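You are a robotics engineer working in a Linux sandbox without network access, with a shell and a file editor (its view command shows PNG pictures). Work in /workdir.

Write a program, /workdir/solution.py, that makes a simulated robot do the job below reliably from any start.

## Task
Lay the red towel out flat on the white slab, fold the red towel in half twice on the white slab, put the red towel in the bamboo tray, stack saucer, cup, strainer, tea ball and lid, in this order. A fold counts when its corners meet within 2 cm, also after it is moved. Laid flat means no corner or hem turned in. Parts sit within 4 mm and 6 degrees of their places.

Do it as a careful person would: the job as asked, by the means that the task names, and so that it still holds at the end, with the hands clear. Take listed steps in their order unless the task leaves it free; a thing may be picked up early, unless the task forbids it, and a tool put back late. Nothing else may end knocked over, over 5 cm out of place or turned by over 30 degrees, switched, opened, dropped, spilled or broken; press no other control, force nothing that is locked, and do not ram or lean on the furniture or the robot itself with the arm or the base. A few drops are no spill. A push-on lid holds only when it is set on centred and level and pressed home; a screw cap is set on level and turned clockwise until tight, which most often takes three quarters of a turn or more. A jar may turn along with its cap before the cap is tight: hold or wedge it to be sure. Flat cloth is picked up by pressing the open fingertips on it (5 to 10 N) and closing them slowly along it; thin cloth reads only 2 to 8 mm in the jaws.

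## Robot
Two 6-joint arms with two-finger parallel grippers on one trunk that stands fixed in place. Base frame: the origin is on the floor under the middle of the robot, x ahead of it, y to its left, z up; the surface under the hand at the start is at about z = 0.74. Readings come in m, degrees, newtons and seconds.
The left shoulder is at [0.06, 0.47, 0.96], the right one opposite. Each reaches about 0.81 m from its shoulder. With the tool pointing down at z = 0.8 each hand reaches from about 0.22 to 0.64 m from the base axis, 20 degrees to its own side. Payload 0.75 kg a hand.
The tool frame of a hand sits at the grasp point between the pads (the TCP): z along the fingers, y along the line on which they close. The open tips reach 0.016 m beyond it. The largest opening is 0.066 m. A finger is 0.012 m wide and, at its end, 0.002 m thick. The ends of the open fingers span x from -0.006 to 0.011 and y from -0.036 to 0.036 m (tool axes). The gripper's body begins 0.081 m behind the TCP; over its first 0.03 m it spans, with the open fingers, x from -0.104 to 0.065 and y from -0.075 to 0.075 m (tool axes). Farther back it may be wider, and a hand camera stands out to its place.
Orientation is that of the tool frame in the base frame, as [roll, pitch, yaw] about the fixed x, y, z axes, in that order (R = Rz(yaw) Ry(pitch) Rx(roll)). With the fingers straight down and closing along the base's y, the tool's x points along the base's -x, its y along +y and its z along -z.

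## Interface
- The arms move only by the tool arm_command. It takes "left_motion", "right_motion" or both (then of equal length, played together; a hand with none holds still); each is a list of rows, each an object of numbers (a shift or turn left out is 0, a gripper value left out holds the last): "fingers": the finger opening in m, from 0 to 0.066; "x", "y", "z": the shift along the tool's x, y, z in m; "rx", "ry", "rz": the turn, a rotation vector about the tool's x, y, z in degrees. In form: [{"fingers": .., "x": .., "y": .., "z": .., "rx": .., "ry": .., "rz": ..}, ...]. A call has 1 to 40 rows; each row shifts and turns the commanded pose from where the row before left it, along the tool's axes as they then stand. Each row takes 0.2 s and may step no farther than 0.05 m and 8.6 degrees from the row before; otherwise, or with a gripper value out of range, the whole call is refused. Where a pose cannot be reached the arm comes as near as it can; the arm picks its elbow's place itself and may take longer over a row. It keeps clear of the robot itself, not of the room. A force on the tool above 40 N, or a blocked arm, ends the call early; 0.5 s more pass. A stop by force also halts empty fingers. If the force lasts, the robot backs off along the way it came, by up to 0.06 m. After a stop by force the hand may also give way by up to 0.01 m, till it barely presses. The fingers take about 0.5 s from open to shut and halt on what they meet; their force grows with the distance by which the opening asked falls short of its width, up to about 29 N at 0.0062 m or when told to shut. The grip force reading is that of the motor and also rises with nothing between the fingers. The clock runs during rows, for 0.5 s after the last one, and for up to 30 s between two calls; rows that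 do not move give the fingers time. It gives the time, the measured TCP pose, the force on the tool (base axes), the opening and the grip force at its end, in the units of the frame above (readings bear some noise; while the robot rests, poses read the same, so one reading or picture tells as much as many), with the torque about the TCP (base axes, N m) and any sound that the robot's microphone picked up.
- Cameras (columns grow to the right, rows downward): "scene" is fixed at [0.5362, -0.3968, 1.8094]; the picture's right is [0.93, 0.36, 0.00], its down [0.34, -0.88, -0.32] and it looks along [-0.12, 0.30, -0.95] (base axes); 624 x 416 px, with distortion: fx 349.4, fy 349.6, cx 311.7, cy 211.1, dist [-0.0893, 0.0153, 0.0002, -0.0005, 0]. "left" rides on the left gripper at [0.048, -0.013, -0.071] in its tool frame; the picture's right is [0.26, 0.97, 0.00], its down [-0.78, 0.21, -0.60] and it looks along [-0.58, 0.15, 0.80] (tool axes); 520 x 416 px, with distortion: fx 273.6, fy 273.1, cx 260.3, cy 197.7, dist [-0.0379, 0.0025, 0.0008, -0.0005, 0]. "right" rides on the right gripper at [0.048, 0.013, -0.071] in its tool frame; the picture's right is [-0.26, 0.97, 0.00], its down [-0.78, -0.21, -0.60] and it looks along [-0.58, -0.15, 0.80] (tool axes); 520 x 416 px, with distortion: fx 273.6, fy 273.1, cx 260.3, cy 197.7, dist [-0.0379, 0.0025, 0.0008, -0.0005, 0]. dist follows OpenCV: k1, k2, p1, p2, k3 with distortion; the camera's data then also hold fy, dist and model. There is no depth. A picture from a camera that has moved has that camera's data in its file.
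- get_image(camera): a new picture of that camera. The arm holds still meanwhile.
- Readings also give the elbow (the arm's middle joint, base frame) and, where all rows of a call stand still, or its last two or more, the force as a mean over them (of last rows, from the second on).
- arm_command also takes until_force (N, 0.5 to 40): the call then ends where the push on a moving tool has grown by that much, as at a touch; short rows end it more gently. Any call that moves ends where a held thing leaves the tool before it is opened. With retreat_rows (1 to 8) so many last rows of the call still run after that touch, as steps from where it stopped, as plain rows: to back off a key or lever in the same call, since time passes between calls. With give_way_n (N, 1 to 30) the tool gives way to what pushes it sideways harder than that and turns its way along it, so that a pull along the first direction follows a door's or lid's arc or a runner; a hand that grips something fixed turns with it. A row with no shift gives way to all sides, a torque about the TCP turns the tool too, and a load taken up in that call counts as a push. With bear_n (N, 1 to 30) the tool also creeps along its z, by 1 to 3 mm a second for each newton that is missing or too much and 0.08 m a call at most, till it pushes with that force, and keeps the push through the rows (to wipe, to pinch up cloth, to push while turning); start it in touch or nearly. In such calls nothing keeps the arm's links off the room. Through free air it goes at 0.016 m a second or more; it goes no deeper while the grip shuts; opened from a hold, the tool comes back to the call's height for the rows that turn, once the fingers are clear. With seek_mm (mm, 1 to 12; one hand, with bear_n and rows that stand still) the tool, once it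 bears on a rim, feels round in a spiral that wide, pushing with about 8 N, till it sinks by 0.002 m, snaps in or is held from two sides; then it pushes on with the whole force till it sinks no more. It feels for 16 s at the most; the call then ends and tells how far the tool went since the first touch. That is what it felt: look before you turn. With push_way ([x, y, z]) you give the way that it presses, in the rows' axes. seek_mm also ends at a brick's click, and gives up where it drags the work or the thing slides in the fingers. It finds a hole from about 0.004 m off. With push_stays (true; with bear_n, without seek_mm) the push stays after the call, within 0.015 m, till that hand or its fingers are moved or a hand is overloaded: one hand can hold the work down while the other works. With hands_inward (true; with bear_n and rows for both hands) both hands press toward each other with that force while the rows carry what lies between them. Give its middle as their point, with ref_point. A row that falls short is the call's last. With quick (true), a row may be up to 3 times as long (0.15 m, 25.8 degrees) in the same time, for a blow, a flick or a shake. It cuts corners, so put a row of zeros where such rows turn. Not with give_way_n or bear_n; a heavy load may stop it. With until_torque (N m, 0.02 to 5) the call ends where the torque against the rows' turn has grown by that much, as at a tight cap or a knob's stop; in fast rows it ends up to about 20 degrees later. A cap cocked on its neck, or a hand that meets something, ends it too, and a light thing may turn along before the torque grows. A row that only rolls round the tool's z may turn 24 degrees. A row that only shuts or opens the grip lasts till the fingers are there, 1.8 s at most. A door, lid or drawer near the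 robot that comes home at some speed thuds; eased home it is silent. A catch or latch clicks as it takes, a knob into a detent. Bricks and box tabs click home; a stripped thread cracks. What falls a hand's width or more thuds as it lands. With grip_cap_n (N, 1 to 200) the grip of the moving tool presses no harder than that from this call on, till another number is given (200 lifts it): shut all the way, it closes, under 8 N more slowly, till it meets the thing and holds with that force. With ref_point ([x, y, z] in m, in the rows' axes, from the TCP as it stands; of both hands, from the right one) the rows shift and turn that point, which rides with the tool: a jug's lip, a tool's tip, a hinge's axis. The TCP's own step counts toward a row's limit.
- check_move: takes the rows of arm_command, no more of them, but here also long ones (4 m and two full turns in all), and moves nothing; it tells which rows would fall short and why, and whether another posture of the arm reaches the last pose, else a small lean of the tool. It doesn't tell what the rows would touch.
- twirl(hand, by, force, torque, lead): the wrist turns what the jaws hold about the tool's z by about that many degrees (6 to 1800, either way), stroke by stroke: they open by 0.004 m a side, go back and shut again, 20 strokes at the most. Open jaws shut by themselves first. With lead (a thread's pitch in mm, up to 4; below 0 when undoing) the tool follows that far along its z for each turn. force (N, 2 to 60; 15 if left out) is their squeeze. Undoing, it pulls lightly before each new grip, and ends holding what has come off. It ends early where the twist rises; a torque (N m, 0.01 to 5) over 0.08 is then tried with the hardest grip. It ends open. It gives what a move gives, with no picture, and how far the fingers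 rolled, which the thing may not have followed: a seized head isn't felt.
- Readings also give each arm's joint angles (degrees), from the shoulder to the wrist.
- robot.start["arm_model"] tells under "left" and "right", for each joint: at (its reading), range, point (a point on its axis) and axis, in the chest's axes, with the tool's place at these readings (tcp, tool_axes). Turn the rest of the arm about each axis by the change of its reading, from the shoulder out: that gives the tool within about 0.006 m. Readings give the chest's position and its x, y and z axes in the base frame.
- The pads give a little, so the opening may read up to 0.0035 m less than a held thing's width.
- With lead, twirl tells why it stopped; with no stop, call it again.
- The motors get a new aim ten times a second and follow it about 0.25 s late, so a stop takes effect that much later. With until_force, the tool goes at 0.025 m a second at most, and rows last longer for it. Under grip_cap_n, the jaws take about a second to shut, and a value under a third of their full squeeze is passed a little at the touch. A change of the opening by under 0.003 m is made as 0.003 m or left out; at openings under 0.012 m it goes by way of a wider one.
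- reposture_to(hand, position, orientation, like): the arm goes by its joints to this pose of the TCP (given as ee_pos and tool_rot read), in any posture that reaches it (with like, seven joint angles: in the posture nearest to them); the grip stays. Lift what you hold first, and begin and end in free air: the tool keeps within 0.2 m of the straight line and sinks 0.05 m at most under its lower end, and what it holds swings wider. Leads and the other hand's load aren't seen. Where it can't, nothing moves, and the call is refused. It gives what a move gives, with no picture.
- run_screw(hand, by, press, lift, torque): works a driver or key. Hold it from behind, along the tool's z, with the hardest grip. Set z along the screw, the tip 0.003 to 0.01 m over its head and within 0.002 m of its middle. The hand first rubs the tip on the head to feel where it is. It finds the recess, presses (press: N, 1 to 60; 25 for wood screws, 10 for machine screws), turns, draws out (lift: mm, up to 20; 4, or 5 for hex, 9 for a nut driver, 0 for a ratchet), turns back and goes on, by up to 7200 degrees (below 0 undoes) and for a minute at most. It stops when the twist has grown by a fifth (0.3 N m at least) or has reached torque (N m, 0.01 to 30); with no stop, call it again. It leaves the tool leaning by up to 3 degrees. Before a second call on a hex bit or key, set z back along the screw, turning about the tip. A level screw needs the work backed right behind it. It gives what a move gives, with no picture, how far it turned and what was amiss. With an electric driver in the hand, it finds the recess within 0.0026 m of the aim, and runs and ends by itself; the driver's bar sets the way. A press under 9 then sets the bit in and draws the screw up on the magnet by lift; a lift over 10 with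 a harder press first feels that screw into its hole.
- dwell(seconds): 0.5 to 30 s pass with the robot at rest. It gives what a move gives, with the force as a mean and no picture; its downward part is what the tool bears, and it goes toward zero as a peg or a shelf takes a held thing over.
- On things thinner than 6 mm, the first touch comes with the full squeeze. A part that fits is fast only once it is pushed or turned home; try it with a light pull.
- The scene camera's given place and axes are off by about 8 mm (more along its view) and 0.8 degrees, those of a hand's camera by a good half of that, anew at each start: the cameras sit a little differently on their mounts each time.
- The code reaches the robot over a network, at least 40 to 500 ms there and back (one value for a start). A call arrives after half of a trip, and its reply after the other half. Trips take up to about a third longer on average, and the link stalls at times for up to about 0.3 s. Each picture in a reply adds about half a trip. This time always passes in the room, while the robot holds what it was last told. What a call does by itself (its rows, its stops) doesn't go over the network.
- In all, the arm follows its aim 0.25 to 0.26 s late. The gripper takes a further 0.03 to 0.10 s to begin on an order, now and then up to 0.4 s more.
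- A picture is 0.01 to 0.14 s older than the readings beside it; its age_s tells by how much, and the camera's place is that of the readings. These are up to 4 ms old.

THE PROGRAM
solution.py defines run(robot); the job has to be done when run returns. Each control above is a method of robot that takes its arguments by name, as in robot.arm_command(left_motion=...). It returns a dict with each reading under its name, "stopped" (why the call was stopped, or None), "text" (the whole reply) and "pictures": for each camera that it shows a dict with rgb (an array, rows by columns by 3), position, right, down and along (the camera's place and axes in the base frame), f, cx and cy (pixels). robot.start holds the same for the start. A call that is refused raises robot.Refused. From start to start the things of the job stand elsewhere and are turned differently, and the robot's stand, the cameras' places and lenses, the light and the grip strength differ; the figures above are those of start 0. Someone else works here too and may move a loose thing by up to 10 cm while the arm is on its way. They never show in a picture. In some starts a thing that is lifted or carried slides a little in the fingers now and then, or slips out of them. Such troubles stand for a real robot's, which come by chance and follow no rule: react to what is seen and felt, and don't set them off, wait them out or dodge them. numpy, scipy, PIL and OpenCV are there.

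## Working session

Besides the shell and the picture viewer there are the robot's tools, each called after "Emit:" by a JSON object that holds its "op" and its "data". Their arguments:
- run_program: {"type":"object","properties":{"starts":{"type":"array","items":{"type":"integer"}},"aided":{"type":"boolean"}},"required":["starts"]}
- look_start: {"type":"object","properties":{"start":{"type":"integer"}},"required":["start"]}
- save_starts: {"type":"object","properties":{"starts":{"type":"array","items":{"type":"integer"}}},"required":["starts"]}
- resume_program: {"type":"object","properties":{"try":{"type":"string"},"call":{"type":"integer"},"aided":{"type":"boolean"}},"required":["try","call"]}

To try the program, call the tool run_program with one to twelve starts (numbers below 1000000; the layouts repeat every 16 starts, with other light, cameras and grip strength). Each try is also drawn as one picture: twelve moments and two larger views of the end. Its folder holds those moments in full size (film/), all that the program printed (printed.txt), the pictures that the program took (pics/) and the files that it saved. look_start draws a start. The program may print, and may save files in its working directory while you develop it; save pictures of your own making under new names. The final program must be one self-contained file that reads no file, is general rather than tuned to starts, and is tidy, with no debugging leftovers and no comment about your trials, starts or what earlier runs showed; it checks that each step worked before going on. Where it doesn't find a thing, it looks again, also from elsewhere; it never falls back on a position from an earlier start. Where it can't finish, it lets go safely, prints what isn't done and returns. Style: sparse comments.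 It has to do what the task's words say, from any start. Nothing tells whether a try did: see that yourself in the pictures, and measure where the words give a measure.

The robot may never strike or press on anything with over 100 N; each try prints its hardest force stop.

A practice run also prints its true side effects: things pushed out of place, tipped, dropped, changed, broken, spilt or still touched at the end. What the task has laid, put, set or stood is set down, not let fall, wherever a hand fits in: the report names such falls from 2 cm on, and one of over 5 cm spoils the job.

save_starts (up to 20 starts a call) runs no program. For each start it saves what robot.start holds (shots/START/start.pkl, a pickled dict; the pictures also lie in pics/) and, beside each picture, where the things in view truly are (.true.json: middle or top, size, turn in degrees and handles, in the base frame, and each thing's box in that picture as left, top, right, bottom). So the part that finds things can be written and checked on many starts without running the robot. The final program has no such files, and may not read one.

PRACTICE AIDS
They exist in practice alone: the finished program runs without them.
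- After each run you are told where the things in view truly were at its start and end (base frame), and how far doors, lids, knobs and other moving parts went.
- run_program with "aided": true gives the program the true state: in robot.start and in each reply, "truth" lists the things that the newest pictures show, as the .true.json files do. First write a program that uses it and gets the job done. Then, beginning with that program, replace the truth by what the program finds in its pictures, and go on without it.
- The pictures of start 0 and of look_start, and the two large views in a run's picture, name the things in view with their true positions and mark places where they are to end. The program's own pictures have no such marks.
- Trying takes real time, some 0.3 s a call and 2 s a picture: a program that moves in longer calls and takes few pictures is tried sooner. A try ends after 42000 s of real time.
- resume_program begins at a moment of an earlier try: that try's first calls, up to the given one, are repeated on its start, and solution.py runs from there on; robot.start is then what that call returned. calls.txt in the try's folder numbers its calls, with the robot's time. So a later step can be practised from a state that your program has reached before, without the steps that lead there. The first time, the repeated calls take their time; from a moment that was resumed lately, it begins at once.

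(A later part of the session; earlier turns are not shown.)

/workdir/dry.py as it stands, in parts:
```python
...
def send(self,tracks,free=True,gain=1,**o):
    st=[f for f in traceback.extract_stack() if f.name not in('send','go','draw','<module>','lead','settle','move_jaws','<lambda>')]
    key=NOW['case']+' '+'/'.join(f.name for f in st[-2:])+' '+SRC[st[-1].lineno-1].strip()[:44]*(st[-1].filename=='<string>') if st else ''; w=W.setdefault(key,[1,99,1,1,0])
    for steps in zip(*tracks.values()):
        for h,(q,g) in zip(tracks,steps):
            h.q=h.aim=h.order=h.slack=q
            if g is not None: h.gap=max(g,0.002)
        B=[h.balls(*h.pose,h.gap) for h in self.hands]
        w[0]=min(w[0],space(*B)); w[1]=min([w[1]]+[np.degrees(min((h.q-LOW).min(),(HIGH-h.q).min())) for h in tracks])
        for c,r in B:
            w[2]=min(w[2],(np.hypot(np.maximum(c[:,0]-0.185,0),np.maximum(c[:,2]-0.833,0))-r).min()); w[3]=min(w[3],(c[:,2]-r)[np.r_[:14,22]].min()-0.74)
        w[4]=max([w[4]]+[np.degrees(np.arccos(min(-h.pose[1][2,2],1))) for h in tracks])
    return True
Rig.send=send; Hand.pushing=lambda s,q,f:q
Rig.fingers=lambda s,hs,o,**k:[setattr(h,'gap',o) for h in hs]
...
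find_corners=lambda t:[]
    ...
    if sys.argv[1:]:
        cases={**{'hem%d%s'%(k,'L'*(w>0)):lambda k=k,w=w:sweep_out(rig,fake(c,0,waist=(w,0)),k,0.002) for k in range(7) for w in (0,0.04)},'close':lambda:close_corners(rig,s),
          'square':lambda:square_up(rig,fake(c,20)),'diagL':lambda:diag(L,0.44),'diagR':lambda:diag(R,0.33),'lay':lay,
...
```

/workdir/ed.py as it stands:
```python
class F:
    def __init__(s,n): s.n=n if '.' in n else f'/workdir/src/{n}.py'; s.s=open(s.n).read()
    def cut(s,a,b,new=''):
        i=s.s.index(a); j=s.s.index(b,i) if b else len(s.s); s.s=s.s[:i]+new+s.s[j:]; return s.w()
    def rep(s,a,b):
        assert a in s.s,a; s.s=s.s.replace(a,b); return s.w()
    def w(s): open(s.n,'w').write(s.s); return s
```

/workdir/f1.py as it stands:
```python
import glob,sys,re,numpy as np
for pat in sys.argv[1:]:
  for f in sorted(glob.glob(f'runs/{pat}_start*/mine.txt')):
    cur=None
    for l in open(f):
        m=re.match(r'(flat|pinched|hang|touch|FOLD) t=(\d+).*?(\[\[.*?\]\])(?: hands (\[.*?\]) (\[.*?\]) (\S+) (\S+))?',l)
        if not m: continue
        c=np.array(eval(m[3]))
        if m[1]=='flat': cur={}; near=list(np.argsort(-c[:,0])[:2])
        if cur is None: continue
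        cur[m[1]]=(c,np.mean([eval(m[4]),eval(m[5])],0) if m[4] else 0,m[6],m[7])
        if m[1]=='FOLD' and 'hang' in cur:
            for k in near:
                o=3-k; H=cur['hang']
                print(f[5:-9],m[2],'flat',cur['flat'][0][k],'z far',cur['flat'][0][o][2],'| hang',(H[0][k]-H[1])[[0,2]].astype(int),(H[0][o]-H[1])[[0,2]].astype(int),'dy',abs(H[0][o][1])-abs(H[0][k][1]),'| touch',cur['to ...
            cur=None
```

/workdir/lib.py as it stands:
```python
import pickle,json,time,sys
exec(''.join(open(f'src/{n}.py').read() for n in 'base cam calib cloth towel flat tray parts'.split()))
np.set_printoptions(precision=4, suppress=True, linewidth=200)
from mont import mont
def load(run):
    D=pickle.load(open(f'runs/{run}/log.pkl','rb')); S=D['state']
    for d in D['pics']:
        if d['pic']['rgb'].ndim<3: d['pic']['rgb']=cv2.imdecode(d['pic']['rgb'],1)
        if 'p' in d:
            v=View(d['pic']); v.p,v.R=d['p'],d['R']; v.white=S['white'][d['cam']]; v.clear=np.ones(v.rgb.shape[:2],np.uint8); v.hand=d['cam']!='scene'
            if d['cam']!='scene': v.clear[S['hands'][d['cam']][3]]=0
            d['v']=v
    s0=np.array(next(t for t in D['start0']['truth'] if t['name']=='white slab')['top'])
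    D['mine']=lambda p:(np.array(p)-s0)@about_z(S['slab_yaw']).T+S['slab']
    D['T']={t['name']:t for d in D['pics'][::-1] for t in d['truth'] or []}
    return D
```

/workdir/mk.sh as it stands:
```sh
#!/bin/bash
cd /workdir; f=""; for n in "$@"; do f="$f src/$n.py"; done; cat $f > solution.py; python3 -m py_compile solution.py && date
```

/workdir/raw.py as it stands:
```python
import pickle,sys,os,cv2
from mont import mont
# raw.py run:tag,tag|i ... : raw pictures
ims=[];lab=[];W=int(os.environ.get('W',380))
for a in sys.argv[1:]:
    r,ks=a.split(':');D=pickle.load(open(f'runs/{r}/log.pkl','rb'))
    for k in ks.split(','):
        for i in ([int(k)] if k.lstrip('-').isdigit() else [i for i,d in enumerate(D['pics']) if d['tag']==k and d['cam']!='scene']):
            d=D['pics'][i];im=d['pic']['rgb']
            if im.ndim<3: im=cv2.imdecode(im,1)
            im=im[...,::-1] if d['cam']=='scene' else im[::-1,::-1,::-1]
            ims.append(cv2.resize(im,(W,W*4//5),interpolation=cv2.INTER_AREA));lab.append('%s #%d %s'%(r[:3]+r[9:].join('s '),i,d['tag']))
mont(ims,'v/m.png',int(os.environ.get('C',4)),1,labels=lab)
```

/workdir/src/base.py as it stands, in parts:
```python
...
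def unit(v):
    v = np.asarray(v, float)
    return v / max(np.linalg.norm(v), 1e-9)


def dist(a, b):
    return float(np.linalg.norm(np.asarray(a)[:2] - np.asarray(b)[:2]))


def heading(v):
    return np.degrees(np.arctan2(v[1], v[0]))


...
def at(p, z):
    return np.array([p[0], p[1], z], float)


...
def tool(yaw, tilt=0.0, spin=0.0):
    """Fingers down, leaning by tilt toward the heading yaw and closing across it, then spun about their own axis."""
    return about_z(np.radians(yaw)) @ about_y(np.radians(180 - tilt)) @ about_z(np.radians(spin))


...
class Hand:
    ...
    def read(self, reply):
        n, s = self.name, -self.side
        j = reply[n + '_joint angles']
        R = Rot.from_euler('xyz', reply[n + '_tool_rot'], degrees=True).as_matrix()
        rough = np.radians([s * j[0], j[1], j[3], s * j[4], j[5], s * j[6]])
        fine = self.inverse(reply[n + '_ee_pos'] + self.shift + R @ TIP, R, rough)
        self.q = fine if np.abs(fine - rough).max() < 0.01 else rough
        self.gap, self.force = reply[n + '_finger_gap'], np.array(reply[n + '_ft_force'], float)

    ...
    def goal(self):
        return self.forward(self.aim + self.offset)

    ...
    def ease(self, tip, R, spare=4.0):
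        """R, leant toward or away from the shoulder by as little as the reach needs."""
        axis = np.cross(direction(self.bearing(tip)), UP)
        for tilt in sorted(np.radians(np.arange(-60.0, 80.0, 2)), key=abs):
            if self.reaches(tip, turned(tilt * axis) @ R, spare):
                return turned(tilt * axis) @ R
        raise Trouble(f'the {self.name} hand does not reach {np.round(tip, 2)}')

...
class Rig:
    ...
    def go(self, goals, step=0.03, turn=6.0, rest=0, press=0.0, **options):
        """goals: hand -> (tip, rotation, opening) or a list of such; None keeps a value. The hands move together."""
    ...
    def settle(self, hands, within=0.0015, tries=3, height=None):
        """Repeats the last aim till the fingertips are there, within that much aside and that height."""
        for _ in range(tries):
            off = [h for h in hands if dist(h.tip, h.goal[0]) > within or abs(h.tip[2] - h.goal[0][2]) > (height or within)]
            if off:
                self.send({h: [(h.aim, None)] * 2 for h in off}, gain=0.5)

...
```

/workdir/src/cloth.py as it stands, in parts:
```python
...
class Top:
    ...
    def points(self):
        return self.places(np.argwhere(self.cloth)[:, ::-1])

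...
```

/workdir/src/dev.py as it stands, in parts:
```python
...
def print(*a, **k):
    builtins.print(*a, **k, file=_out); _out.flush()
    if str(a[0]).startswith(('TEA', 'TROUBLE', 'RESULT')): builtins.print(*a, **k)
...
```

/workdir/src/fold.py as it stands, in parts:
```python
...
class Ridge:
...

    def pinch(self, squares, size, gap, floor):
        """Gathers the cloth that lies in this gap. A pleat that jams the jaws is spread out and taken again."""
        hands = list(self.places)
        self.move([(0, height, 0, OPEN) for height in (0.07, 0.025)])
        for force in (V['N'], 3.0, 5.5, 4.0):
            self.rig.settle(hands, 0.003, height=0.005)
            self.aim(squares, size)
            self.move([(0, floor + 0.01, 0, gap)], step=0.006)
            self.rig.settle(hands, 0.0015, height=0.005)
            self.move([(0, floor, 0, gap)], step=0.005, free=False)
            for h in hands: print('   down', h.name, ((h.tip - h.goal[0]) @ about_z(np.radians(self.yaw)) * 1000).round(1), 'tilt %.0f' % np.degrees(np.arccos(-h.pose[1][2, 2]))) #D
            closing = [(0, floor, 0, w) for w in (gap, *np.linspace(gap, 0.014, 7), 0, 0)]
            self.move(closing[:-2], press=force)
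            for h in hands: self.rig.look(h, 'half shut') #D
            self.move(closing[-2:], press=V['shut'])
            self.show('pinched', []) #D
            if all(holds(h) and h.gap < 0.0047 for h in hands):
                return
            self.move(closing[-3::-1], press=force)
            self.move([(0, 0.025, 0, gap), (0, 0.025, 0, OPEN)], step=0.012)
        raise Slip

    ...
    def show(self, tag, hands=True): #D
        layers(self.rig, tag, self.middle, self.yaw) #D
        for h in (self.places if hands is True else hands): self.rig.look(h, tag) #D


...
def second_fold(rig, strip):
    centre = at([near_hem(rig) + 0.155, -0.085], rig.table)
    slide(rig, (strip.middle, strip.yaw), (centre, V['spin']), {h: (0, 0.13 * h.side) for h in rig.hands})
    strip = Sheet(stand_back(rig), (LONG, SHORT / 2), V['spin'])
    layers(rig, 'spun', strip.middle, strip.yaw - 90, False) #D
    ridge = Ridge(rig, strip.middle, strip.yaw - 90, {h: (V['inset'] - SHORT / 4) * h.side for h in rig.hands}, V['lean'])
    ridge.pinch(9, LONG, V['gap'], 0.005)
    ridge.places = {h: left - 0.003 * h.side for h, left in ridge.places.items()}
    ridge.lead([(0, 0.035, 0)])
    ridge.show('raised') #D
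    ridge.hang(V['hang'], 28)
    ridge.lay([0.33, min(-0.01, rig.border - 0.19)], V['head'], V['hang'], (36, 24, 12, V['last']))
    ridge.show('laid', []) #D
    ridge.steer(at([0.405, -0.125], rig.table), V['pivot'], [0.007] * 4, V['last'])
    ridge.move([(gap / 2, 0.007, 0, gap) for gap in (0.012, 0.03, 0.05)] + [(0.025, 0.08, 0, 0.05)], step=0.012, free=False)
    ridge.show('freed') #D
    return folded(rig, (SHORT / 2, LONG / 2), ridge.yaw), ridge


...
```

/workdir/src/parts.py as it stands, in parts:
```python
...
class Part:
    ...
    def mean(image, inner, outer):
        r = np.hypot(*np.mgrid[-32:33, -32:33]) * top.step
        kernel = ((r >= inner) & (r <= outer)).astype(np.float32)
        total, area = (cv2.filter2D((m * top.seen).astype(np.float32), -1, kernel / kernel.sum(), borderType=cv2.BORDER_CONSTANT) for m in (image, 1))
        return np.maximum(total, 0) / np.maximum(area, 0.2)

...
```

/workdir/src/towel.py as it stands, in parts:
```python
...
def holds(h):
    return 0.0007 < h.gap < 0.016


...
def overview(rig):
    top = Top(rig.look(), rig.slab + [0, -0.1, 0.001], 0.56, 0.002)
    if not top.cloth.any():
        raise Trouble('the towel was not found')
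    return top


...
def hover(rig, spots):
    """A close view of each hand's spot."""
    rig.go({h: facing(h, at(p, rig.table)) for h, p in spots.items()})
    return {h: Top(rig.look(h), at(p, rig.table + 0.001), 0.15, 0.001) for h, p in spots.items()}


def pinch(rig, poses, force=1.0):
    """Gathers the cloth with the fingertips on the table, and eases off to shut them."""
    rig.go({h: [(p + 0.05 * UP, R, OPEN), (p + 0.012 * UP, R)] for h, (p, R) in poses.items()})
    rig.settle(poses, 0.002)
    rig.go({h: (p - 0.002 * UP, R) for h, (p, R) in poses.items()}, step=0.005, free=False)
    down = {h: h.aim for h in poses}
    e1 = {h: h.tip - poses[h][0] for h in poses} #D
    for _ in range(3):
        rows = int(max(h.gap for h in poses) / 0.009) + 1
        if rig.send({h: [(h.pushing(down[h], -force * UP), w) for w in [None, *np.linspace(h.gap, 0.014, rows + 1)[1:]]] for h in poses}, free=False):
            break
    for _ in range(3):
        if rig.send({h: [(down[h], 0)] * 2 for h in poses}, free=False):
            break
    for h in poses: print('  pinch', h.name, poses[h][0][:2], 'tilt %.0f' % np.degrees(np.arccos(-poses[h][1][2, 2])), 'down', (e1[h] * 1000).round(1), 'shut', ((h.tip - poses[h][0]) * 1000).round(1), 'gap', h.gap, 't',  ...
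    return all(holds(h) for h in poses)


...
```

```bash
cd /workdir
python3 - <<'E'
from ed import F
F('base').rep("self.gap, self.force = reply[n + '_finger_gap'], np.array(reply[n + '_ft_force'], float)","self.gap, self.grip, self.force = reply[n + '_finger_gap'], reply[n + '_grip_force'], np.array(reply[n + '_ft_force'], float)")
f=F('towel')
f.rep('''def pinch(rig, poses''','''def squeeze(rig, hands):
    """Jaws that meet soft cloth early stop with little force; shut anew, they press it flat."""
    for _ in range(2):
        weak = [h for h in hands if holds(h) and h.grip < 12]
        if weak:
            rig.go({h: (None, None, h.gap + 0.003) for h in weak}, free=False)
            rig.go({h: (None, None, 0) for h in weak}, rest=1, free=False)


def pinch(rig, poses''')
f.rep('''            break
    for h in poses: print('  pinch\'''','''            break
    g0 = {h: (h.gap, h.grip) for h in poses} #D
    squeeze(rig, poses)
    for h in poses: print('  pinch\'''')
f.rep("'gap', h.gap, 't'","'gap', h.gap, h.grip, g0[h], 't'")
f=F('fold')
f.rep('''            self.show('pinched', []) #D
            if all(holds(h) and h.gap < 0.0047 for h in hands):''','''            print('   shut', [(h.gap, h.grip) for h in hands]) #D
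            squeeze(self.rig, hands)
            self.show('pinched', []); print('   grip', [h.grip for h in hands]) #D
            if all(holds(h) and h.gap < 0.0052 for h in hands) and self.rig.right.gap > least:''')
f.rep("def pinch(self, squares, size, gap, floor):","def pinch(self, squares, size, gap, floor, least=0.0):")
f.rep("V['gap'], 0.005)","V['gap'], 0.005, 0.0027)")
E
grep -n "\.grip\b" src/tea.py src/parts.py src/calib.py; sed -i 's/^Rig.send=send;/squeeze=lambda *a:None; Rig.send=send;/; s/h.gap=max(g,0.002)/h.gap=max(g,0.003)/' dry.py; python3 dry.py; printf 'dict(all=1)\n' > variant.txt && ./mk.sh base cam calib cloth dev towel flat tray fold main e60
```

```text
src/tea.py:59:    return foot + part.grip[1] * axis + part.grip[2] * R[:, 2], R
src/tea.py:63:    return min(OPEN, part.grip[0] + 0.02)
src/tea.py:96:    return -0.0055 < h.gap - part.grip[0] < 0.0025
src/tea.py:189:    wide = part.grip[0] > 0.05
src/tea.py:191:    travel(rig, h, tip + back + (part.height - part.grip[1] + part.grip[2] + 0.02) * part.axis, R)
src/tea.py:203:    rig.fingers([h], 0, grip_cap_n=part.grip[3])
src/tea.py:210:    pad = R.T @ (foot + part.grip[1] * part.axis - tip) * [1, 0, 1]
src/tea.py:211:    h.load = (part, pad - part.grip[1] * R.T @ part.axis, R.T @ part.axis)
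src/tea.py:256:    rig.fingers([h], min(OPEN, part.grip[0] + (0.0025 if part is BALL else 0.012)))
src/parts.py:16:        self.grip, self.base, self.seat = grip, base, seat
== 0.448 -0.02 0.24
== 0.448 0.03 0.145
== 0.448 0.08 0.2
== 0.498 -0.07 0.23
== 0.498 0.08 0.24
  fold second_fold/steer draw(self.rig, path, step=0.012, turn=4, fre         apart 10 joint 1.7 stand 53 low 37 tilt 34
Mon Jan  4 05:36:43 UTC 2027
```

Emit:
{"op": "resume_program", "data": {"try": "155_start2", "call": 149, "aided": true}}

```text
start 2: the program ran to its end; ended at 343 s after 68 calls; force stops 0; side effects: towel tray was pushed out of place; picture: runs/156_start2/film.png
truly, at the start (base frame, m): red towel middle [0.595, 0.174, 0.762], its own corners [[0.614, 0.284, 0.742], [0.545, 0.157, 0.741], [0.584, 0.044, 0.741], [0.68, 0.236, 0.741]], 23% lying open; white slab top [0.448, 0.03, 0.74], turned -90.0 degrees; towel tray top [0.466, -0.365, 0.746], turned -78.0 degrees; green saucer middle [0.314, 0.348, 0.757], turned -168.0 degrees; green tea cup middle [0.676, 0.348, 0.773], turned 108.0 degrees; tea strainer middle [0.435, 0.305, 0.771], turned 163.0 degrees; pressed tea ball middle [0.535, 0.327, 0.762], turned -91.0 degrees; green cup lid middle [0.483, 0.446, 0.766], turned 3.0 degrees; tea board middle [0.423, 0.375, 0.747], turned -90.0 degrees; bamboo tray middle [0.466, -0.365, 0.751], turned -78.0 degrees
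truly, at the end (base frame, m): red towel middle [0.466, -0.491, 0.75], its own corners [[0.497, -0.38, 0.747], [0.497, -0.387, 0.759], [0.492, -0.381, 0.756], [0.494, -0.38, 0.748]], 27% lying open; white slab top [0.448, 0.03, 0.74], turned -90.0 degrees; towel tray top [0.46, -0.516, 0.746], turned -163.0 degrees; green saucer middle [0.314, 0.348, 0.757], turned -168.0 degrees; green tea cup middle [0.676, 0.348, 0.773], turned 108.0 degrees; tea strainer middle [0.435, 0.305, 0.771], turned 163.0 degrees; pressed tea ball middle [0.535, 0.327, 0.762], turned -91.0 degrees; green cup lid middle [0.483, 0.446, 0.766], turned 3.0 degrees; bamboo tray middle [0.46, -0.516, 0.751], turned -163.0 degrees; tea board middle [0.423, 0.375, 0.747], turned -90.0 degrees
```

```bash
cd /workdir && cut -c1-200 runs/156_start*/mine.txt; W=380 C=4 python3 raw.py "156_start2:raised,freed,before,half shut,shut,entry,down"
```

```text
VARIANT dict(all=1)
  [job #0 t=252] [[478, -179, 6], [478, 211, 11], [475, 216, 7], [477, -175, 4]] open 0.51 top 0.753
   sheet 1.088 yaw -0 [110.  97. 101.  93.] [ 2. -8. -4. -4.] [5. 4. 2. 5.] [ -6. -10.] 142
  [second_fold #1 t=269] [[324, -263, 6], [621, -11, 11], [623, -6, 6], [326, -259, 4]] open 0.52 top 0.752
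   sheet 1.090 yaw -50 [113.  99. 102. 103.] [ 0. -8. -5. -4.] [5. 4. 4. 6.] [ -6. -10.] 142
spun t=269 pairs 389 390 cross 5 7 all 394 [[199, 68, 6], [-191, 65, 11], [-195, 62, 6], [195, 66, 4]]
   aim left -2.6 1.0
   aim right -2.6 1.0
   down left [-0.1  0.   0.2] tilt 33
   down right [-0.5 -0.9  0.6] tilt 34
   shut [(0.0058, 5.5), (0.0052, 3.8)]
pinched t=288 pairs 355 358 cross 3 7 all 360 [[180, 67, 6], [-175, 69, 10], [-180, 66, 6], [178, 66, 4]] hands [-3, -43, 5] [-2, 44, 6] 0.0043 0.0038
   grip [14.9, 14.4]
raised t=290 pairs 345 347 cross 3 6 all 349 [[175, 66, 6], [-170, 69, 10], [-175, 68, 7], [173, 65, 4]] hands [-3, -48, 28] [-1, 40, 30] 0.0043 0.0038
hang t=297 pairs 41 18 cross 4 21 all 41 [[-198, 44, 6], [-236, 37, 19], [-217, 39, 9], [-200, 44, 9]] hands [-200, -43, 207] [-205, 46, 192] 0.0041 0.0035
touch t=299 pairs 13 8 cross 6 6 all 13 [[-240, 75, 1], [-241, 69, 13], [-246, 69, 9], [-244, 71, 2]] hands [-118, -46, 93] [-116, 45, 95] 0.0041 0.0032
laid t=302 pairs 13 8 cross 5 6 all 13 [[-186, 68, 1], [-185, 63, 13], [-190, 63, 9], [-188, 65, 2]] hands [-6, -44, 13] [-8, 48, 10] 0.0046 0.0026
freed t=309 pairs 13 8 cross 5 10 all 14 [[-182, 82, 1], [-177, 80, 13], [-186, 77, 10], [-185, 78, 2]] hands [15, -47, 64] [28, 52, 72] 0.0499 0.0502
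  [folded #16 t=315] [[554, 8, 1], [550, 4, 13], [551, 13, 10], [551, 12, 2]] open 0.27 top 0.758
   sheet 1.096 yaw -117 [107. 121. 108. 114.] [ 2. -2.  3.  1.] [3. 9. 6. 5.] [-5. -7.] 205
CHECK True [[11, 8, 4, 4], [8, 8, 7, 7]]
FOLD t=315 pairs 13 8 cross 5 10 all 14 [[-93, 69, 1], [-88, 67, 13], [-96, 64, 10], [-95, 64, 2]]
   tray [ 0.4546 -0.5116  0.7578] -73.0 0.86
   tray [ 0.455  -0.5121  0.7578] -72.5 0.88
before t=324 pairs 13 8 cross 5 10 all 14 [[-176, 82, 1], [-171, 80, 13], [-180, 77, 10], [-179, 78, 2]] hands [-512, -379, 285] [23, -1, 16] 0.0658 0.04
half shut t=326 pairs 13 8 cross 5 10 all 14 [[-176, 82, 1], [-171, 80, 13], [-180, 77, 10], [-179, 78, 2]] hands [-512, -379, 285] [4, -1, 9] 0.0658 0.0125
shut t=327 pairs 13 8 cross 5 10 all 14 [[-176, 82, 1], [-171, 80, 13], [-180, 77, 10], [-179, 78, 2]] hands [-512, -379, 285] [0, 0, 8] 0.0658 0.0038
entry t=332 pairs 14 8 cross 5 10 all 14 [[-152, 108, 1], [-147, 104, 13], [-157, 104, 10], [-156, 105, 2]] hands [-824, 128, 285] [-3, 1, 49] 0.0658 0.0035
down t=337 pairs 14 8 cross 4 9 all 14 [[-118, 76, 7], [-111, 74, 19], [-119, 71, 16], [-120, 72, 8]] hands [-1024, 128, 285] [71, 8, 12] 0.0658 0.0038
  [folded #29 t=343] [[493, -381, 7], [493, -388, 19], [488, -382, 16], [490, -381, 8]] open 0.27 top 0.762
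   sheet 1.086 yaw -70 [108. 108. 104. 111.] [ 0.  0. -1.  1.] [5. 5. 4. 5.] [-6. -4.] 202
CHECK True [[7, 7, 7, 8], [7, 5, 5, 6]]
FOLD t=343 pairs 14 8 cross 3 8 all 14 [[-101, 69, 7], [-94, 67, 19], [-102, 64, 16], [-102, 67, 8]]
```

View /workdir/v/m.png

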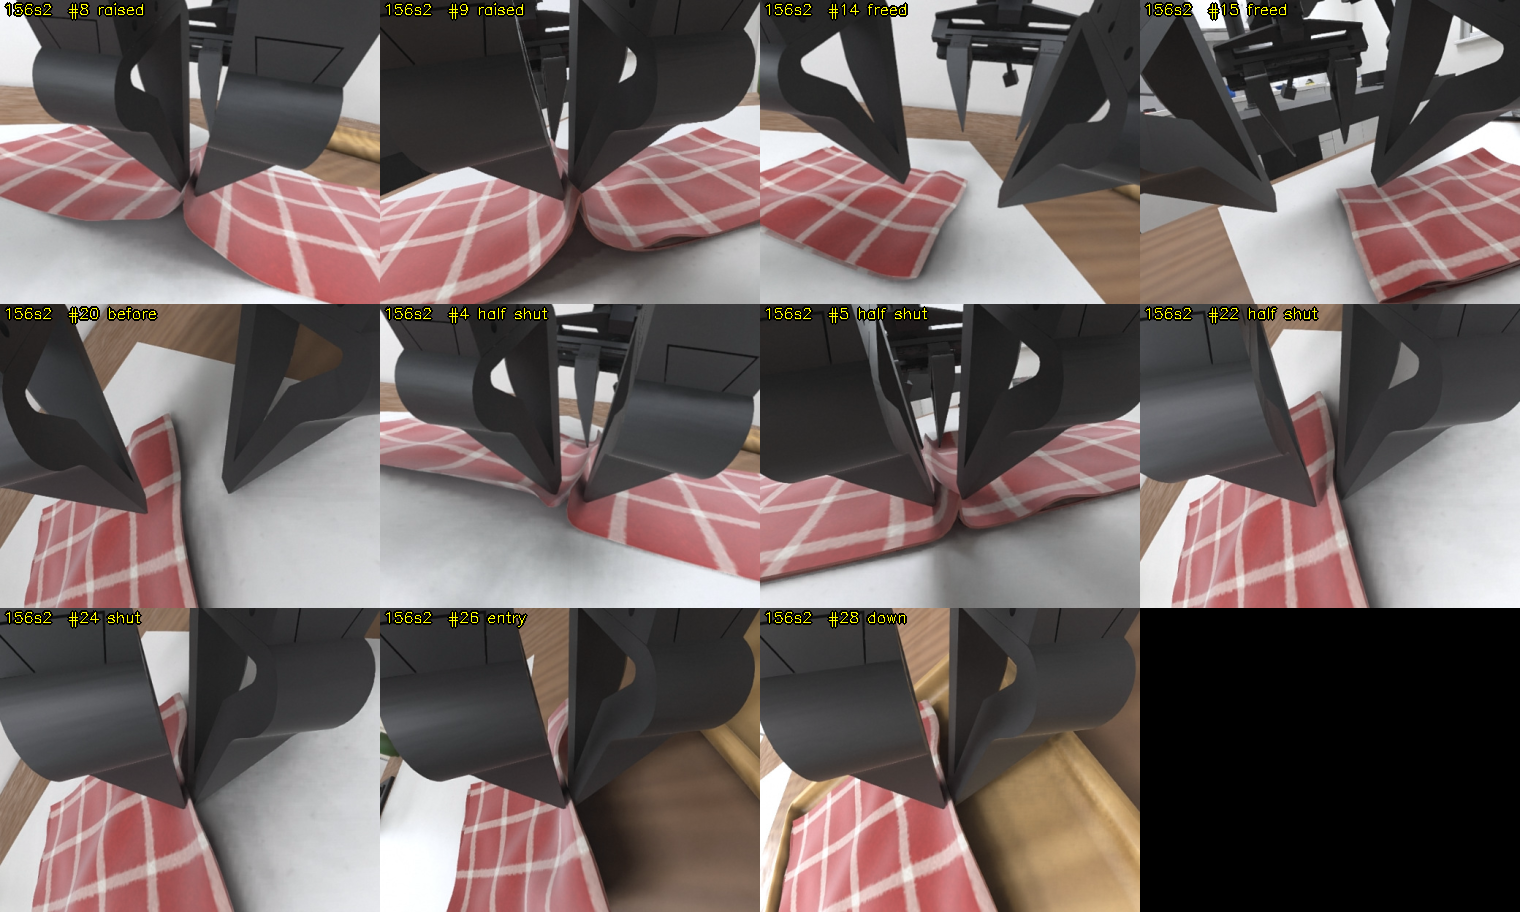

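```bash
cd /workdir
cp src/fold.py old/fold_v13.py; cat ears.py; python3 ears.py 136; python3 f1.py 136; cat sum.py; cat src/calib.py
```

```text
exec(open('lib.py').read())
import glob,os
# ears.py NNN : close views of the corners that are not plainly flat
ims=[];lab=[]
for f in sorted(glob.glob(f'runs/{sys.argv[1]}_start*')):
    r=f.split('/')[1];D=load(r);seen=[]
    for i,d in enumerate(D['pics']):
        if d['tag']!='close_corners': continue
        t=next(t for t in d['truth'] if t['name']=='red towel'); C=D['mine'](t['own_corners']); z=D['state']['table']
        c=min(C,key=lambda c:dist(c,d['p']+d['R']@[0,0.1,0.18]))
        top=Top(d['v'],at(c,z+0.001),0.15,0.001)
        k=next((k for k in find_corners(top) if dist(k.point,c)<0.045),None)
        if k and k.ear<float(os.environ.get('E',0.0065)) and k.flaws[0]<1.3: continue
        key=(int(np.argmin([dist(c,a) for a in C])),d['clock'])
        if any(a==key[0] and key[1]-b<100 for a,b in seen): continue
        seen.append(key)
        top=Top(d['v'],at(c,z+0.001),0.06,0.0005)
        im=np.ascontiguousarray(np.clip(top.rgb*225,0,255).astype(np.uint8)[...,::-1])
        u=d['p']+(c-d['p'])*(d['p'][2]-z)/(d['p'][2]-c[2]); cv2.circle(im,tuple(int(v) for v in top.pixels(u)),3,(0,255,0),1)
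        ims.append(im[::-1,::-1]);lab.append('s%s#%d z%.0f e%s %.2f'%(r[9:],i,(c[2]-z)*1000,k and '%.0f/%.1f'%(k.ear*1000,k.flaws[0]),t['lies_open']))
mont(ims[:40],'v/m.png',8,1,labels=lab);print(len(ims))
13
136_start0 471 flat [ 135 -200    3] z far 3 | hang [  4 -99] [  -5 -118] dy -12 | touch [ 19 -11  -2] | end 21 0.0025 0.0021
136_start0 471 flat [131 184  18] z far 6 | hang [  25 -105] [   0 -117] dy 12 | touch [ 61 -18   9] | end 54 0.0025 0.0021
136_start1 414 flat [135 197   4] z far 1 | hang [  10 -123] [  -5 -125] dy -3 | touch [23  3  2] | end 5 0.0021 0.0021
136_start1 414 flat [ 129 -196   10] z far 1 | hang [  18 -106] [  -9 -114] dy 2 | touch [ 5 -2  0] | end 3 0.0021 0.0021
136_start11 370 flat [ 134 -179   22] z far 4 | hang [  40 -102] [  6 -80] dy 26 | touch [26 24 -4] | end 33 0.0024 0.0028
136_start11 370 flat [130 198   1] z far 1 | hang [   5 -122] [   0 -121] dy -15 | touch [ 6 12 -1] | end 12 0.0024 0.0028
136_start2 252 flat [139 192   1] z far 1 | hang [  -7 -116] [ -14 -120] dy 9 | touch [17 -2  1] | end 5 0.0023 0.0023
136_start2 252 flat [ 129 -189    1] z far 5 | hang [   3 -121] [ -24 -118] dy -4 | touch [11 -5 -3] | end 7 0.0023 0.0023
136_start6 367 flat [137 196   5] z far 1 | hang [  16 -125] [   5 -124] dy -3 | touch [20  5  0] | end 7 0.0029 0.0021
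136_start6 367 flat [ 133 -193   19] z far 1 | hang [  20 -114] [ -13 -116] dy 9 | touch [27 22  0] | end 27 0.0029 0.0021
136_start8 505 flat [136 187  12] z far 2 | hang [  21 -123] [  13 -123] dy 2 | touch [ 4 -3 -1] | end 4 0.0022 0.0022
136_start8 505 flat [ 134 -188   13] z far 1 | hang [  28 -101] [   2 -113] dy 1 | touch [21 14  0] | end 23 0.0022 0.0022
import sys,re,glob
r=sys.argv[1]; ds=[f'runs/{r}_start{s}' for s in sys.argv[2:]] or sorted(glob.glob(f'runs/{r}_start*'),key=lambda d:int(d.split('start')[1]))
for d in ds:
    o=[]
    for l in open(d+'/mine.txt'):
        l=l.rstrip(); m=lambda p:re.search(p,l)
        if x:=m(r'^   end \[.*T (c\d \d+)'): pass
        elif x:=m(r'hangs (\S+) (?:T )?(\S+)'): o.append('H'+x[1][2:4])
        elif x:=m(r'taut (\S+)(.*)'): o.append('taut%s(%s)'%(x[1][2:],','.join(a+':'+b for a,b in re.findall(r'c(\d) (\d+)',x[2]))))
        elif x:=m(r'pinch.*gap (\S+)'):
            if not 0.0007<float(x[1])<0.016: o.append('miss')
        elif x:=m(r'\[smooth #(\d+).*open (\S+)'): o.append('%.0f'%(float(x[2])*100))
        elif x:=m(r'HEM (\d)'): o.append('S'+x[1])
        elif x:=m(r'^   corner (\d) (None|\(np.float64\([\d.]+|\([\d.]+)'):
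            e=re.search(r'[\d.]+$',x[2]); 
            if not e or float(e[0])>7: o.append('k%s:%s'%(x[1],'%.0f'%float(e[0]) if e else '-'))
        elif x:=m(r'^(FOLD) t=(\d+) pairs (\d+) (\d+) cross (\d+) (\d+) all (\d+)'): o.append('FOLD(%s)'%' '.join(v for v in x.groups()[2:7] if int(v)<300))
        elif x:=m(r'^FAILED (.*?) \[(.*)\] (\d+)'): o.append('<X %s%s %s>\n  '%(x[1].replace('Slip()',''),'/'.join(w.split()[0].strip("'") for w in x[2].split(', ')),x[3]))
        elif m(r'^(FLAT|FAILED|TROUBLE|RESULT|TEA|CHECK)|TURN|SLIP|^!!'): o.append('<'+re.sub(r"np.float64|array|'|Slip\(\) ",'',l.strip())[:(8 if 'SLIP' in l else 90)]+'>')
    print('==',d.split('start')[1],' '.join(o))


def robust_fit(misses, z, scale, rounds=2):
    """Gauss-Newton on misses(z) with outliers played down; z is in units of its prior spread."""
    for _ in range(rounds):
        r = misses(z)
        J = np.array([(misses(z + 1e-3 * e) - r) / 1e-3 for e in np.eye(len(z))]).T
        w = 1 / (scale ** 2 + r ** 2)
        z = z - np.linalg.solve(J.T @ (J * w[:, None]) + np.eye(len(z)), J.T @ (w * r) + z)
    return z


def some(indices, most):
    return indices[np.linspace(0, len(indices) - 1, min(len(indices), most)).astype(int)]


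def finger_lines():
    """Outline of the open fingers' ends in tool axes, as the hand camera sees it."""
    lines = [((14.0, 14.7, -14.0), (7.9, 1.9, 16.0)), ((8.35, 0, 15.8), (-2.2, 0, 15.9)), ((-2.2, 0, 15.9), (-11.9, 2.7, -14.0))]
    return [[(np.array(p) / 1000 + [0, OPEN / 2, 0]) * [1, side, 1] for p in line[::side]] for side in (-1, 1) for line in lines]


def calibrate(rig, scene, shots):
    """Fits joint offsets, camera mounts and the slab's place to the slab's edges and the fingers' outline."""
    found = find_slab(scene, rig.table)
    if found is None:
        raise Trouble('the white slab was not found')
    arm = np.r_[0.015, 0.008, 0.008, 0.035, 0.02, 0.05, [0.007] * 3, [0.006] * 3, 0.3, [0.003] * 3]
    prior = np.r_[0.03, 0.03, 0.03, 0.01, 0.0005, 0.0005, [0.01] * 3, [0.015] * 3, 0.3, arm, arm]
    own = {rig.left: slice(13, 29), rig.right: slice(29, 45)}
    mounts, outlines = {}, {}
    for h in rig.hands:
        view, q = next((v, q) for v, q in shots if v.hand is h)
        _, _, tcp, R = h.links(q)
        mounts[h] = (R.T @ (view.p - tcp), R.T @ view.R)
        backdrop = np.max([v.rgb.max(2) for v, _ in shots if v.hand is h], 0).astype(np.float32)
        points, normals = edge_points(cv2.GaussianBlur(backdrop, (0, 0), 1.0), 15)
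        outlines[h] = (view, view.sights(points), -normals)
    sources = [(v, q, (v, v.sights(e[0]), e[1])) for v, q in [(scene, None)] + shots for e in [slab_edges(v)]]

    def mount(x, h):
        return mounts[h][0] + x[own[h]][6:9], turned(x[own[h]][9:12]) @ mounts[h][1]

    def corners(x):
        return rectangle(found[0] + x[:2], found[1] + x[2], SLAB + x[4:6], rig.table + x[3])

    def cases(x):
        """Camera place and axes, the edge shift of its optics, the lines it sees and its edge points."""
        c = corners(x)
        sides = list(zip(c, np.roll(c, -1, 0)))
        for view, q, edges in sources:
            if q is None:
                yield view.p + x[6:9], turned(x[9:12]) @ view.R, x[12], sides, edges
            else:
                y, (p, R) = x[own[view.hand]], mount(x, view.hand)
                _, _, tcp, Rt = view.hand.links(q + y[:6])
                yield tcp + y[13:] + Rt @ p, Rt @ R, y[12], sides, edges
        for h in rig.hands:
            yield *mount(x, h), 0.0, FINGER, outlines[h]

    z = np.zeros(len(prior))
    for gate, scale in ((45, 10), (25, 5), (12, 2), (5, 1), (2.5, 0.6), (1.5, 0.5)):
        picks = []
        for k, (p, R, _, lines, (view, sights, normals)) in enumerate(cases(z * prior)):
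            picks.append([])
            for j, (a, b) in enumerate(lines):
                miss, normal = off_line(p, R, sights, a, b)
                rays = sights @ R.T
                across = np.cross(rays, np.cross(b - a, a - p))
                along = (across @ (p - a)) / (across @ (b - a) + 1e-12)
                fits = np.nonzero((np.abs(miss) * view.f < gate) & (normals @ normal > 0.95) & (along > 0.04) & (along < 0.96))[0]
                if len(fits) >= 8 and (k < len(sources) or gate < 20):
                    picks[-1].append((j, sights[some(fits, 20 if k < len(sources) else 8)]))

        def misses(z):
            return np.concatenate([off_line(p, R, sights, *lines[j])[0] * edges[0].f - shift
                                   for (p, R, shift, lines, edges), pick in zip(cases(z * prior), picks) for j, sights in pick])

        z = robust_fit(misses, z, scale)
    x, left = z * prior, misses(z)
    for h in rig.hands:
        seen = sum(len(pick) for (v, _, _), pick in zip(sources, picks) if v.hand is h)
        if seen < 10 or np.median(np.abs(left)) > 0.5:
            raise Trouble('the cameras could not be matched to the slab')
    for h in rig.hands:
        h.offset, h.shift, h.mount = x[own[h]][:6], x[own[h]][13:], mount(x, h)
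    for h in (None, *rig.hands):
        views = [v for v, _, _ in sources if v.hand is h]
        whites = [sample(v.rgb.astype(np.float32), points + 5 * normals) for v in views for points, normals in [slab_edges(v)]]
        rig.white[h] = np.median(np.concatenate(whites), 0)
    for h in rig.hands:
        dark = np.max([v.rgb.max(2) for v, _ in shots if v.hand is h], 0) < 0.5 * rig.white[h].max()
        parts = ndimage.label(dark)[0]
        h.fingers = ndimage.binary_dilation(ndimage.binary_fill_holes(np.isin(parts, parts[-1]) & dark), iterations=4)
    rig.scene = (scene.p + x[6:9], turned(x[9:12]) @ scene.R)
    scene.p, scene.R = rig.scene
    rig.slab, rig.slab_yaw = corners(x).mean(0), found[1] + x[2]
    rig.table = rig.slab[2]
    rig.report = (x, left, [len(p) for p in picks]) #D


FINGER = finger_lines()
SURVEY = [(0.26, 0.22, 1.08, -20, 0), (0.52, 0.24, 1.02, -125, 0), (0.33, 0.17, 0.93, -45, 0),
          (0.36, 0.30, 1.03, -50, -18), (0.42, 0.15, 1.0, -80, 25), (0.27, 0.20, 1.0, 15, 0)]


def park(rig, hands=None):
    goals = {h: ([0.27, 0.5 * h.side, 1.03], tool(0), OPEN) for h in hands or rig.hands}
    if any(np.linalg.norm(h.tip - goal[0]) > 0.03 for h, goal in goals.items()):
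        rig.go(goals)


def survey(rig):
    park(rig)
    scene, shots = rig.look(), []
    for x, y, z, yaw, tilt in SURVEY:
        rig.go({h: ([x, y * h.side, z], tool(yaw * h.side, tilt)) for h in rig.hands}, rest=1)
        shots += [(rig.look(h), h.q) for h in rig.hands]
    calibrate(rig, scene, shots)
    return scene, shots
```

```bash
cd /workdir && E=0.004 python3 ears.py 136; python3 sum.py 136 | cut -c1-260
```

```text
17
== 0 H45 taut435(0:24,2:5) taut315(3:28,2:5) 83 S6 87 S1 96 k3:- S3 96 S3 97 k3:- S3 97 k3:- <X flatten/smooth 274>
   H45 taut429(0:15,2:25) taut335(0:14,1:16) 80 S6 87 S2 98 k2:9 <FLAT 0.98 0.758 440.8> <CHECK False [[0, 0, 3, -9], [1, 5, 9, 9]]> FOLD(21 54) <X first_fold/folded 474>
   <TROUBLE the towel did not come out neatly folded>
== 1 H42 taut359(3:33,1:31) H38 taut362(3:8,1:35) H36 taut379(3:7,1:22) H42 taut404(3:40,1:22) taut338(3:34,2:31) 74 S6 <!! hands 10 mm apart 316.2> 80 S6 85 S1 94 S1 99 <FLAT 0.99 0.75 388.0> <CHECK True [[3, 5, 6, 6], [4, 6, 8, 8]]> FOLD(3 4) <CHECK False [[
   <TROUBLE the towel did not come out neatly folded>
== 2 H45 taut432(2:7,0:29) taut321(2:7,3:20) 83 S6 93 S1 95 S1 96 <FLAT 0.96 0.755 226.1> <CHECK True [[5, 7, 7, 9], [10, 10, 10, 12]]> FOLD(5 7) <CHECK False [[-56, 2, 4, 6], [-8, 18, 10, -11]]> FOLD(13 46 61 6 61) <X second_fold/folded 304>
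   H32 <X flatten/take_diagonal/take_end/end_of 342>
   <TROUBLE the towel did not come out neatly folded>
== 3 H40 taut431(0:29,2:45) taut304(3:5,2:47) 86 S6 94 S2 98 S2 98 S3 98 k3:- S3 97 S2 99 S3 98 S1 99 k3:- S3 98 k3:9 <X flatten/smooth 332>
   <TROUBLE the towel did not come out neatly folded>
== 4 H45 taut427(2:10,0:11) taut343(2:9,3:83) 70 S1 89 S0 85 S1 87 S0 86 <X flatten/smooth 246>
   H45 taut423(1:22,3:30) taut234(0:23,3:28) 70 <X flatten/smooth 346>
   <TROUBLE the towel did not come out neatly folded>
== 5 H43 taut405(0:27,2:20) H41 taut397(0:26,2:19) H43 taut420(0:26,2:13) taut333(3:11,2:13) 66 S6 69 S6 69 S6 72 S2 78 S6 84 S2 93 S2 91 S3 92 S2 94 S3 90 <X flatten/smooth 576>
   <TROUBLE the towel did not come out neatly folded>
== 6 H40 taut427(0:19,2:52) miss taut293(3:21,2:53) 80 S6 83 S6 90 S1 98 S2 99 k1:7 <FLAT 0.99 0.759 329.5> <CHECK True [[6, 3, 5, 5], [8, 8, 8, 10]]> FOLD(27 7) <X first_fold/folded 370>
   <TROUBLE the towel did not come out neatly folded>
== 7 H45 taut400(0:23,2:31) H40 taut435(0:25,2:30) taut340(0:25,1:5) 87 S6 <!! hands 8 mm apart 237.2> <!! hands 11 mm apart 242.3> <!! hands 7 mm apart 245.5> 96 S0 96 S0 96 k0:- S0 96 S0 96 k0:7 <X flatten/smooth 346>
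   <TROUBLE the towel did not come out neatly folded>
== 8 H44 taut434(0:25,2:10) taut318(0:26,1:16) 97 k0:8 k1:- S1 97 k0:- S0 97 k0:8 S0 96 k0:9 <X flatten/smooth 280>
   H45 taut430(3:26,1:12) taut339(3:27,2:8) 84 S6 90 S1 98 k1:8 <FLAT 0.97 0.753 472.3> <CHECK True [[3, 3, 5, 2], [6, 6, 8, 8]]> FOLD(23 4) <CHECK False [[5, 7, 5, 5], [15, 13, 12, 15]]> FOLD(27 12 21 15 27) <X second_fold/folded 562>
   <TROUBLE the towel did not come out neatly folded>
== 9 H37 taut404(0:24,2:18) H45 taut406(0:14,2:18) taut319(3:19,2:18) 78 S6 <!! hands 11 mm apart 229.3> 84 S2 94 S3 94 k3:7 S3 93 k2:- k3:8 S2 96 S1 97 k2:- k3:9 S2 98 k2:- k3:11 S2 98 k3:8 <X flatten/smooth 428>
   <TROUBLE the towel did not come out neatly folded>
== 10 H23 H43 taut436(2:32,0:27) taut344(2:33,3:30) 50 <X flatten/smooth 198>
   H45 taut429(2:17,0:11) taut311(1:10,0:11) 84 S6 90 S1 97 S3 96 S2 99 S3 97 S2 99 S3 97 <X flatten/smooth 462>
   <TROUBLE the towel did not come out neatly folded>
== 11 H39 taut397(0:18,2:32) H45 taut433(0:31,2:32) taut337(3:6,2:32) 82 S6 92 S2 96 S2 96 <FLAT 0.96 0.762 342.2> <CHECK False [[-1, 2, 3, 3], [14, 12, 8, 4]]> FOLD(33 12) <X first_fold/folded 373>
   <TROUBLE the towel did not come out neatly folded>
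```

View /workdir/v/m.png

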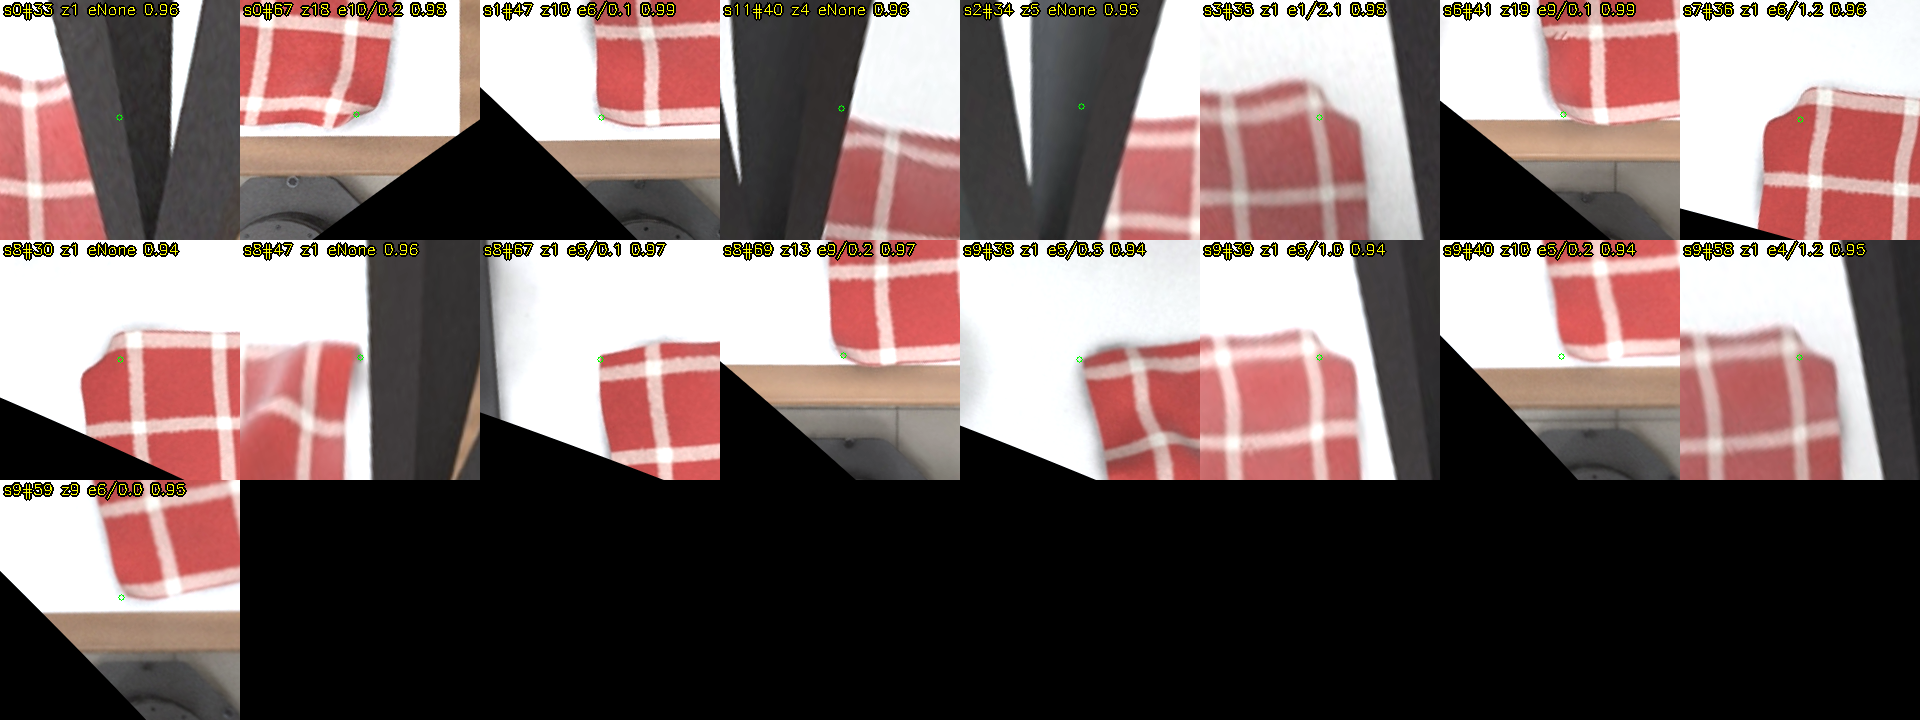

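```bash
cd /workdir && python3 - <<'E'
from ed import F
f=F('flat')
f.rep('''def square_up(''','''def iron(rig, points, hump):
    """Strokes the near corners flat with the outer fingertips, and bends them back against their curl."""
    def poses(*path):
        goals = {}
        for h, k in zip(rig.hands, (1, 2)):
            inward = unit(unit(points[k - 1] - points[k]) + unit(points[k + 1] - points[k]))
            R = h.ease(points[k], tool(heading(inward) + 90 * h.side))
            goals[h] = [(at(points[k] + (inside + gap / 2) * inward, rig.table + height), R, gap) for inside, height, gap in path]
        return goals

    rig.go(poses((0.04, 0.06, 0.05), (0.04, 0.012, 0.05)))
    rig.settle(rig.hands)
    rig.go(poses((0.024, 0.006, 0.05), (0.012, 0.003, 0.05), (0.005, 0.001, 0.05)), step=0.006, free=False)
    print('   iron', [((h.tip - h.goal[0]) * 1000).round(1) for h in rig.hands]) #D
    rig.go(poses((0.005, 0, 0.05), (0.005, 0, 0.05), (0.005 + hump, 0, 0.05 - hump)), press=2.5)
    rig.go(poses((0.005 + hump, 0.05, 0.05 - hump)), step=0.015)


def square_up(''')
f.rep('''sheet.dents.max() < 0.016:
''','''sheet.dents.max() < 0.016:
                for hump in (0, 0.01): #D
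                    iron(rig, points, hump); overview(rig) #D
                    tops = hover(rig, {h: points[k] + 0.015 * unit(points.mean(0) - points[k]) for h, k in zip(rig.hands, (1, 2))}) #D
                    print('   IRONED', hump, [next((round(c.ear * 1000, 1) for c in find_corners(tops[h]) if dist(c.point, points[k]) < 0.035), None) for h, k in zip(rig.hands, (1, 2))]) #D
''')
E
cat >> dry.py <<'E'
E
sed -i "s/'close':lambda:close_corners(rig,s),/'close':lambda:close_corners(rig,s),'iron':lambda:iron(rig,s.corners,0.01),/" dry.py; python3 dry.py 1 | cut -c1-170;  ./mk.sh base cam calib cloth dev towel flat tray fold main e54; cat dog.txt
```

```text
== 0.448 -0.02 0.24
== 0.448 0.03 0.145
== 0.448 0.08 0.2
== 0.498 -0.07 0.23
== 0.498 0.08 0.24
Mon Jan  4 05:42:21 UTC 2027
4200
```

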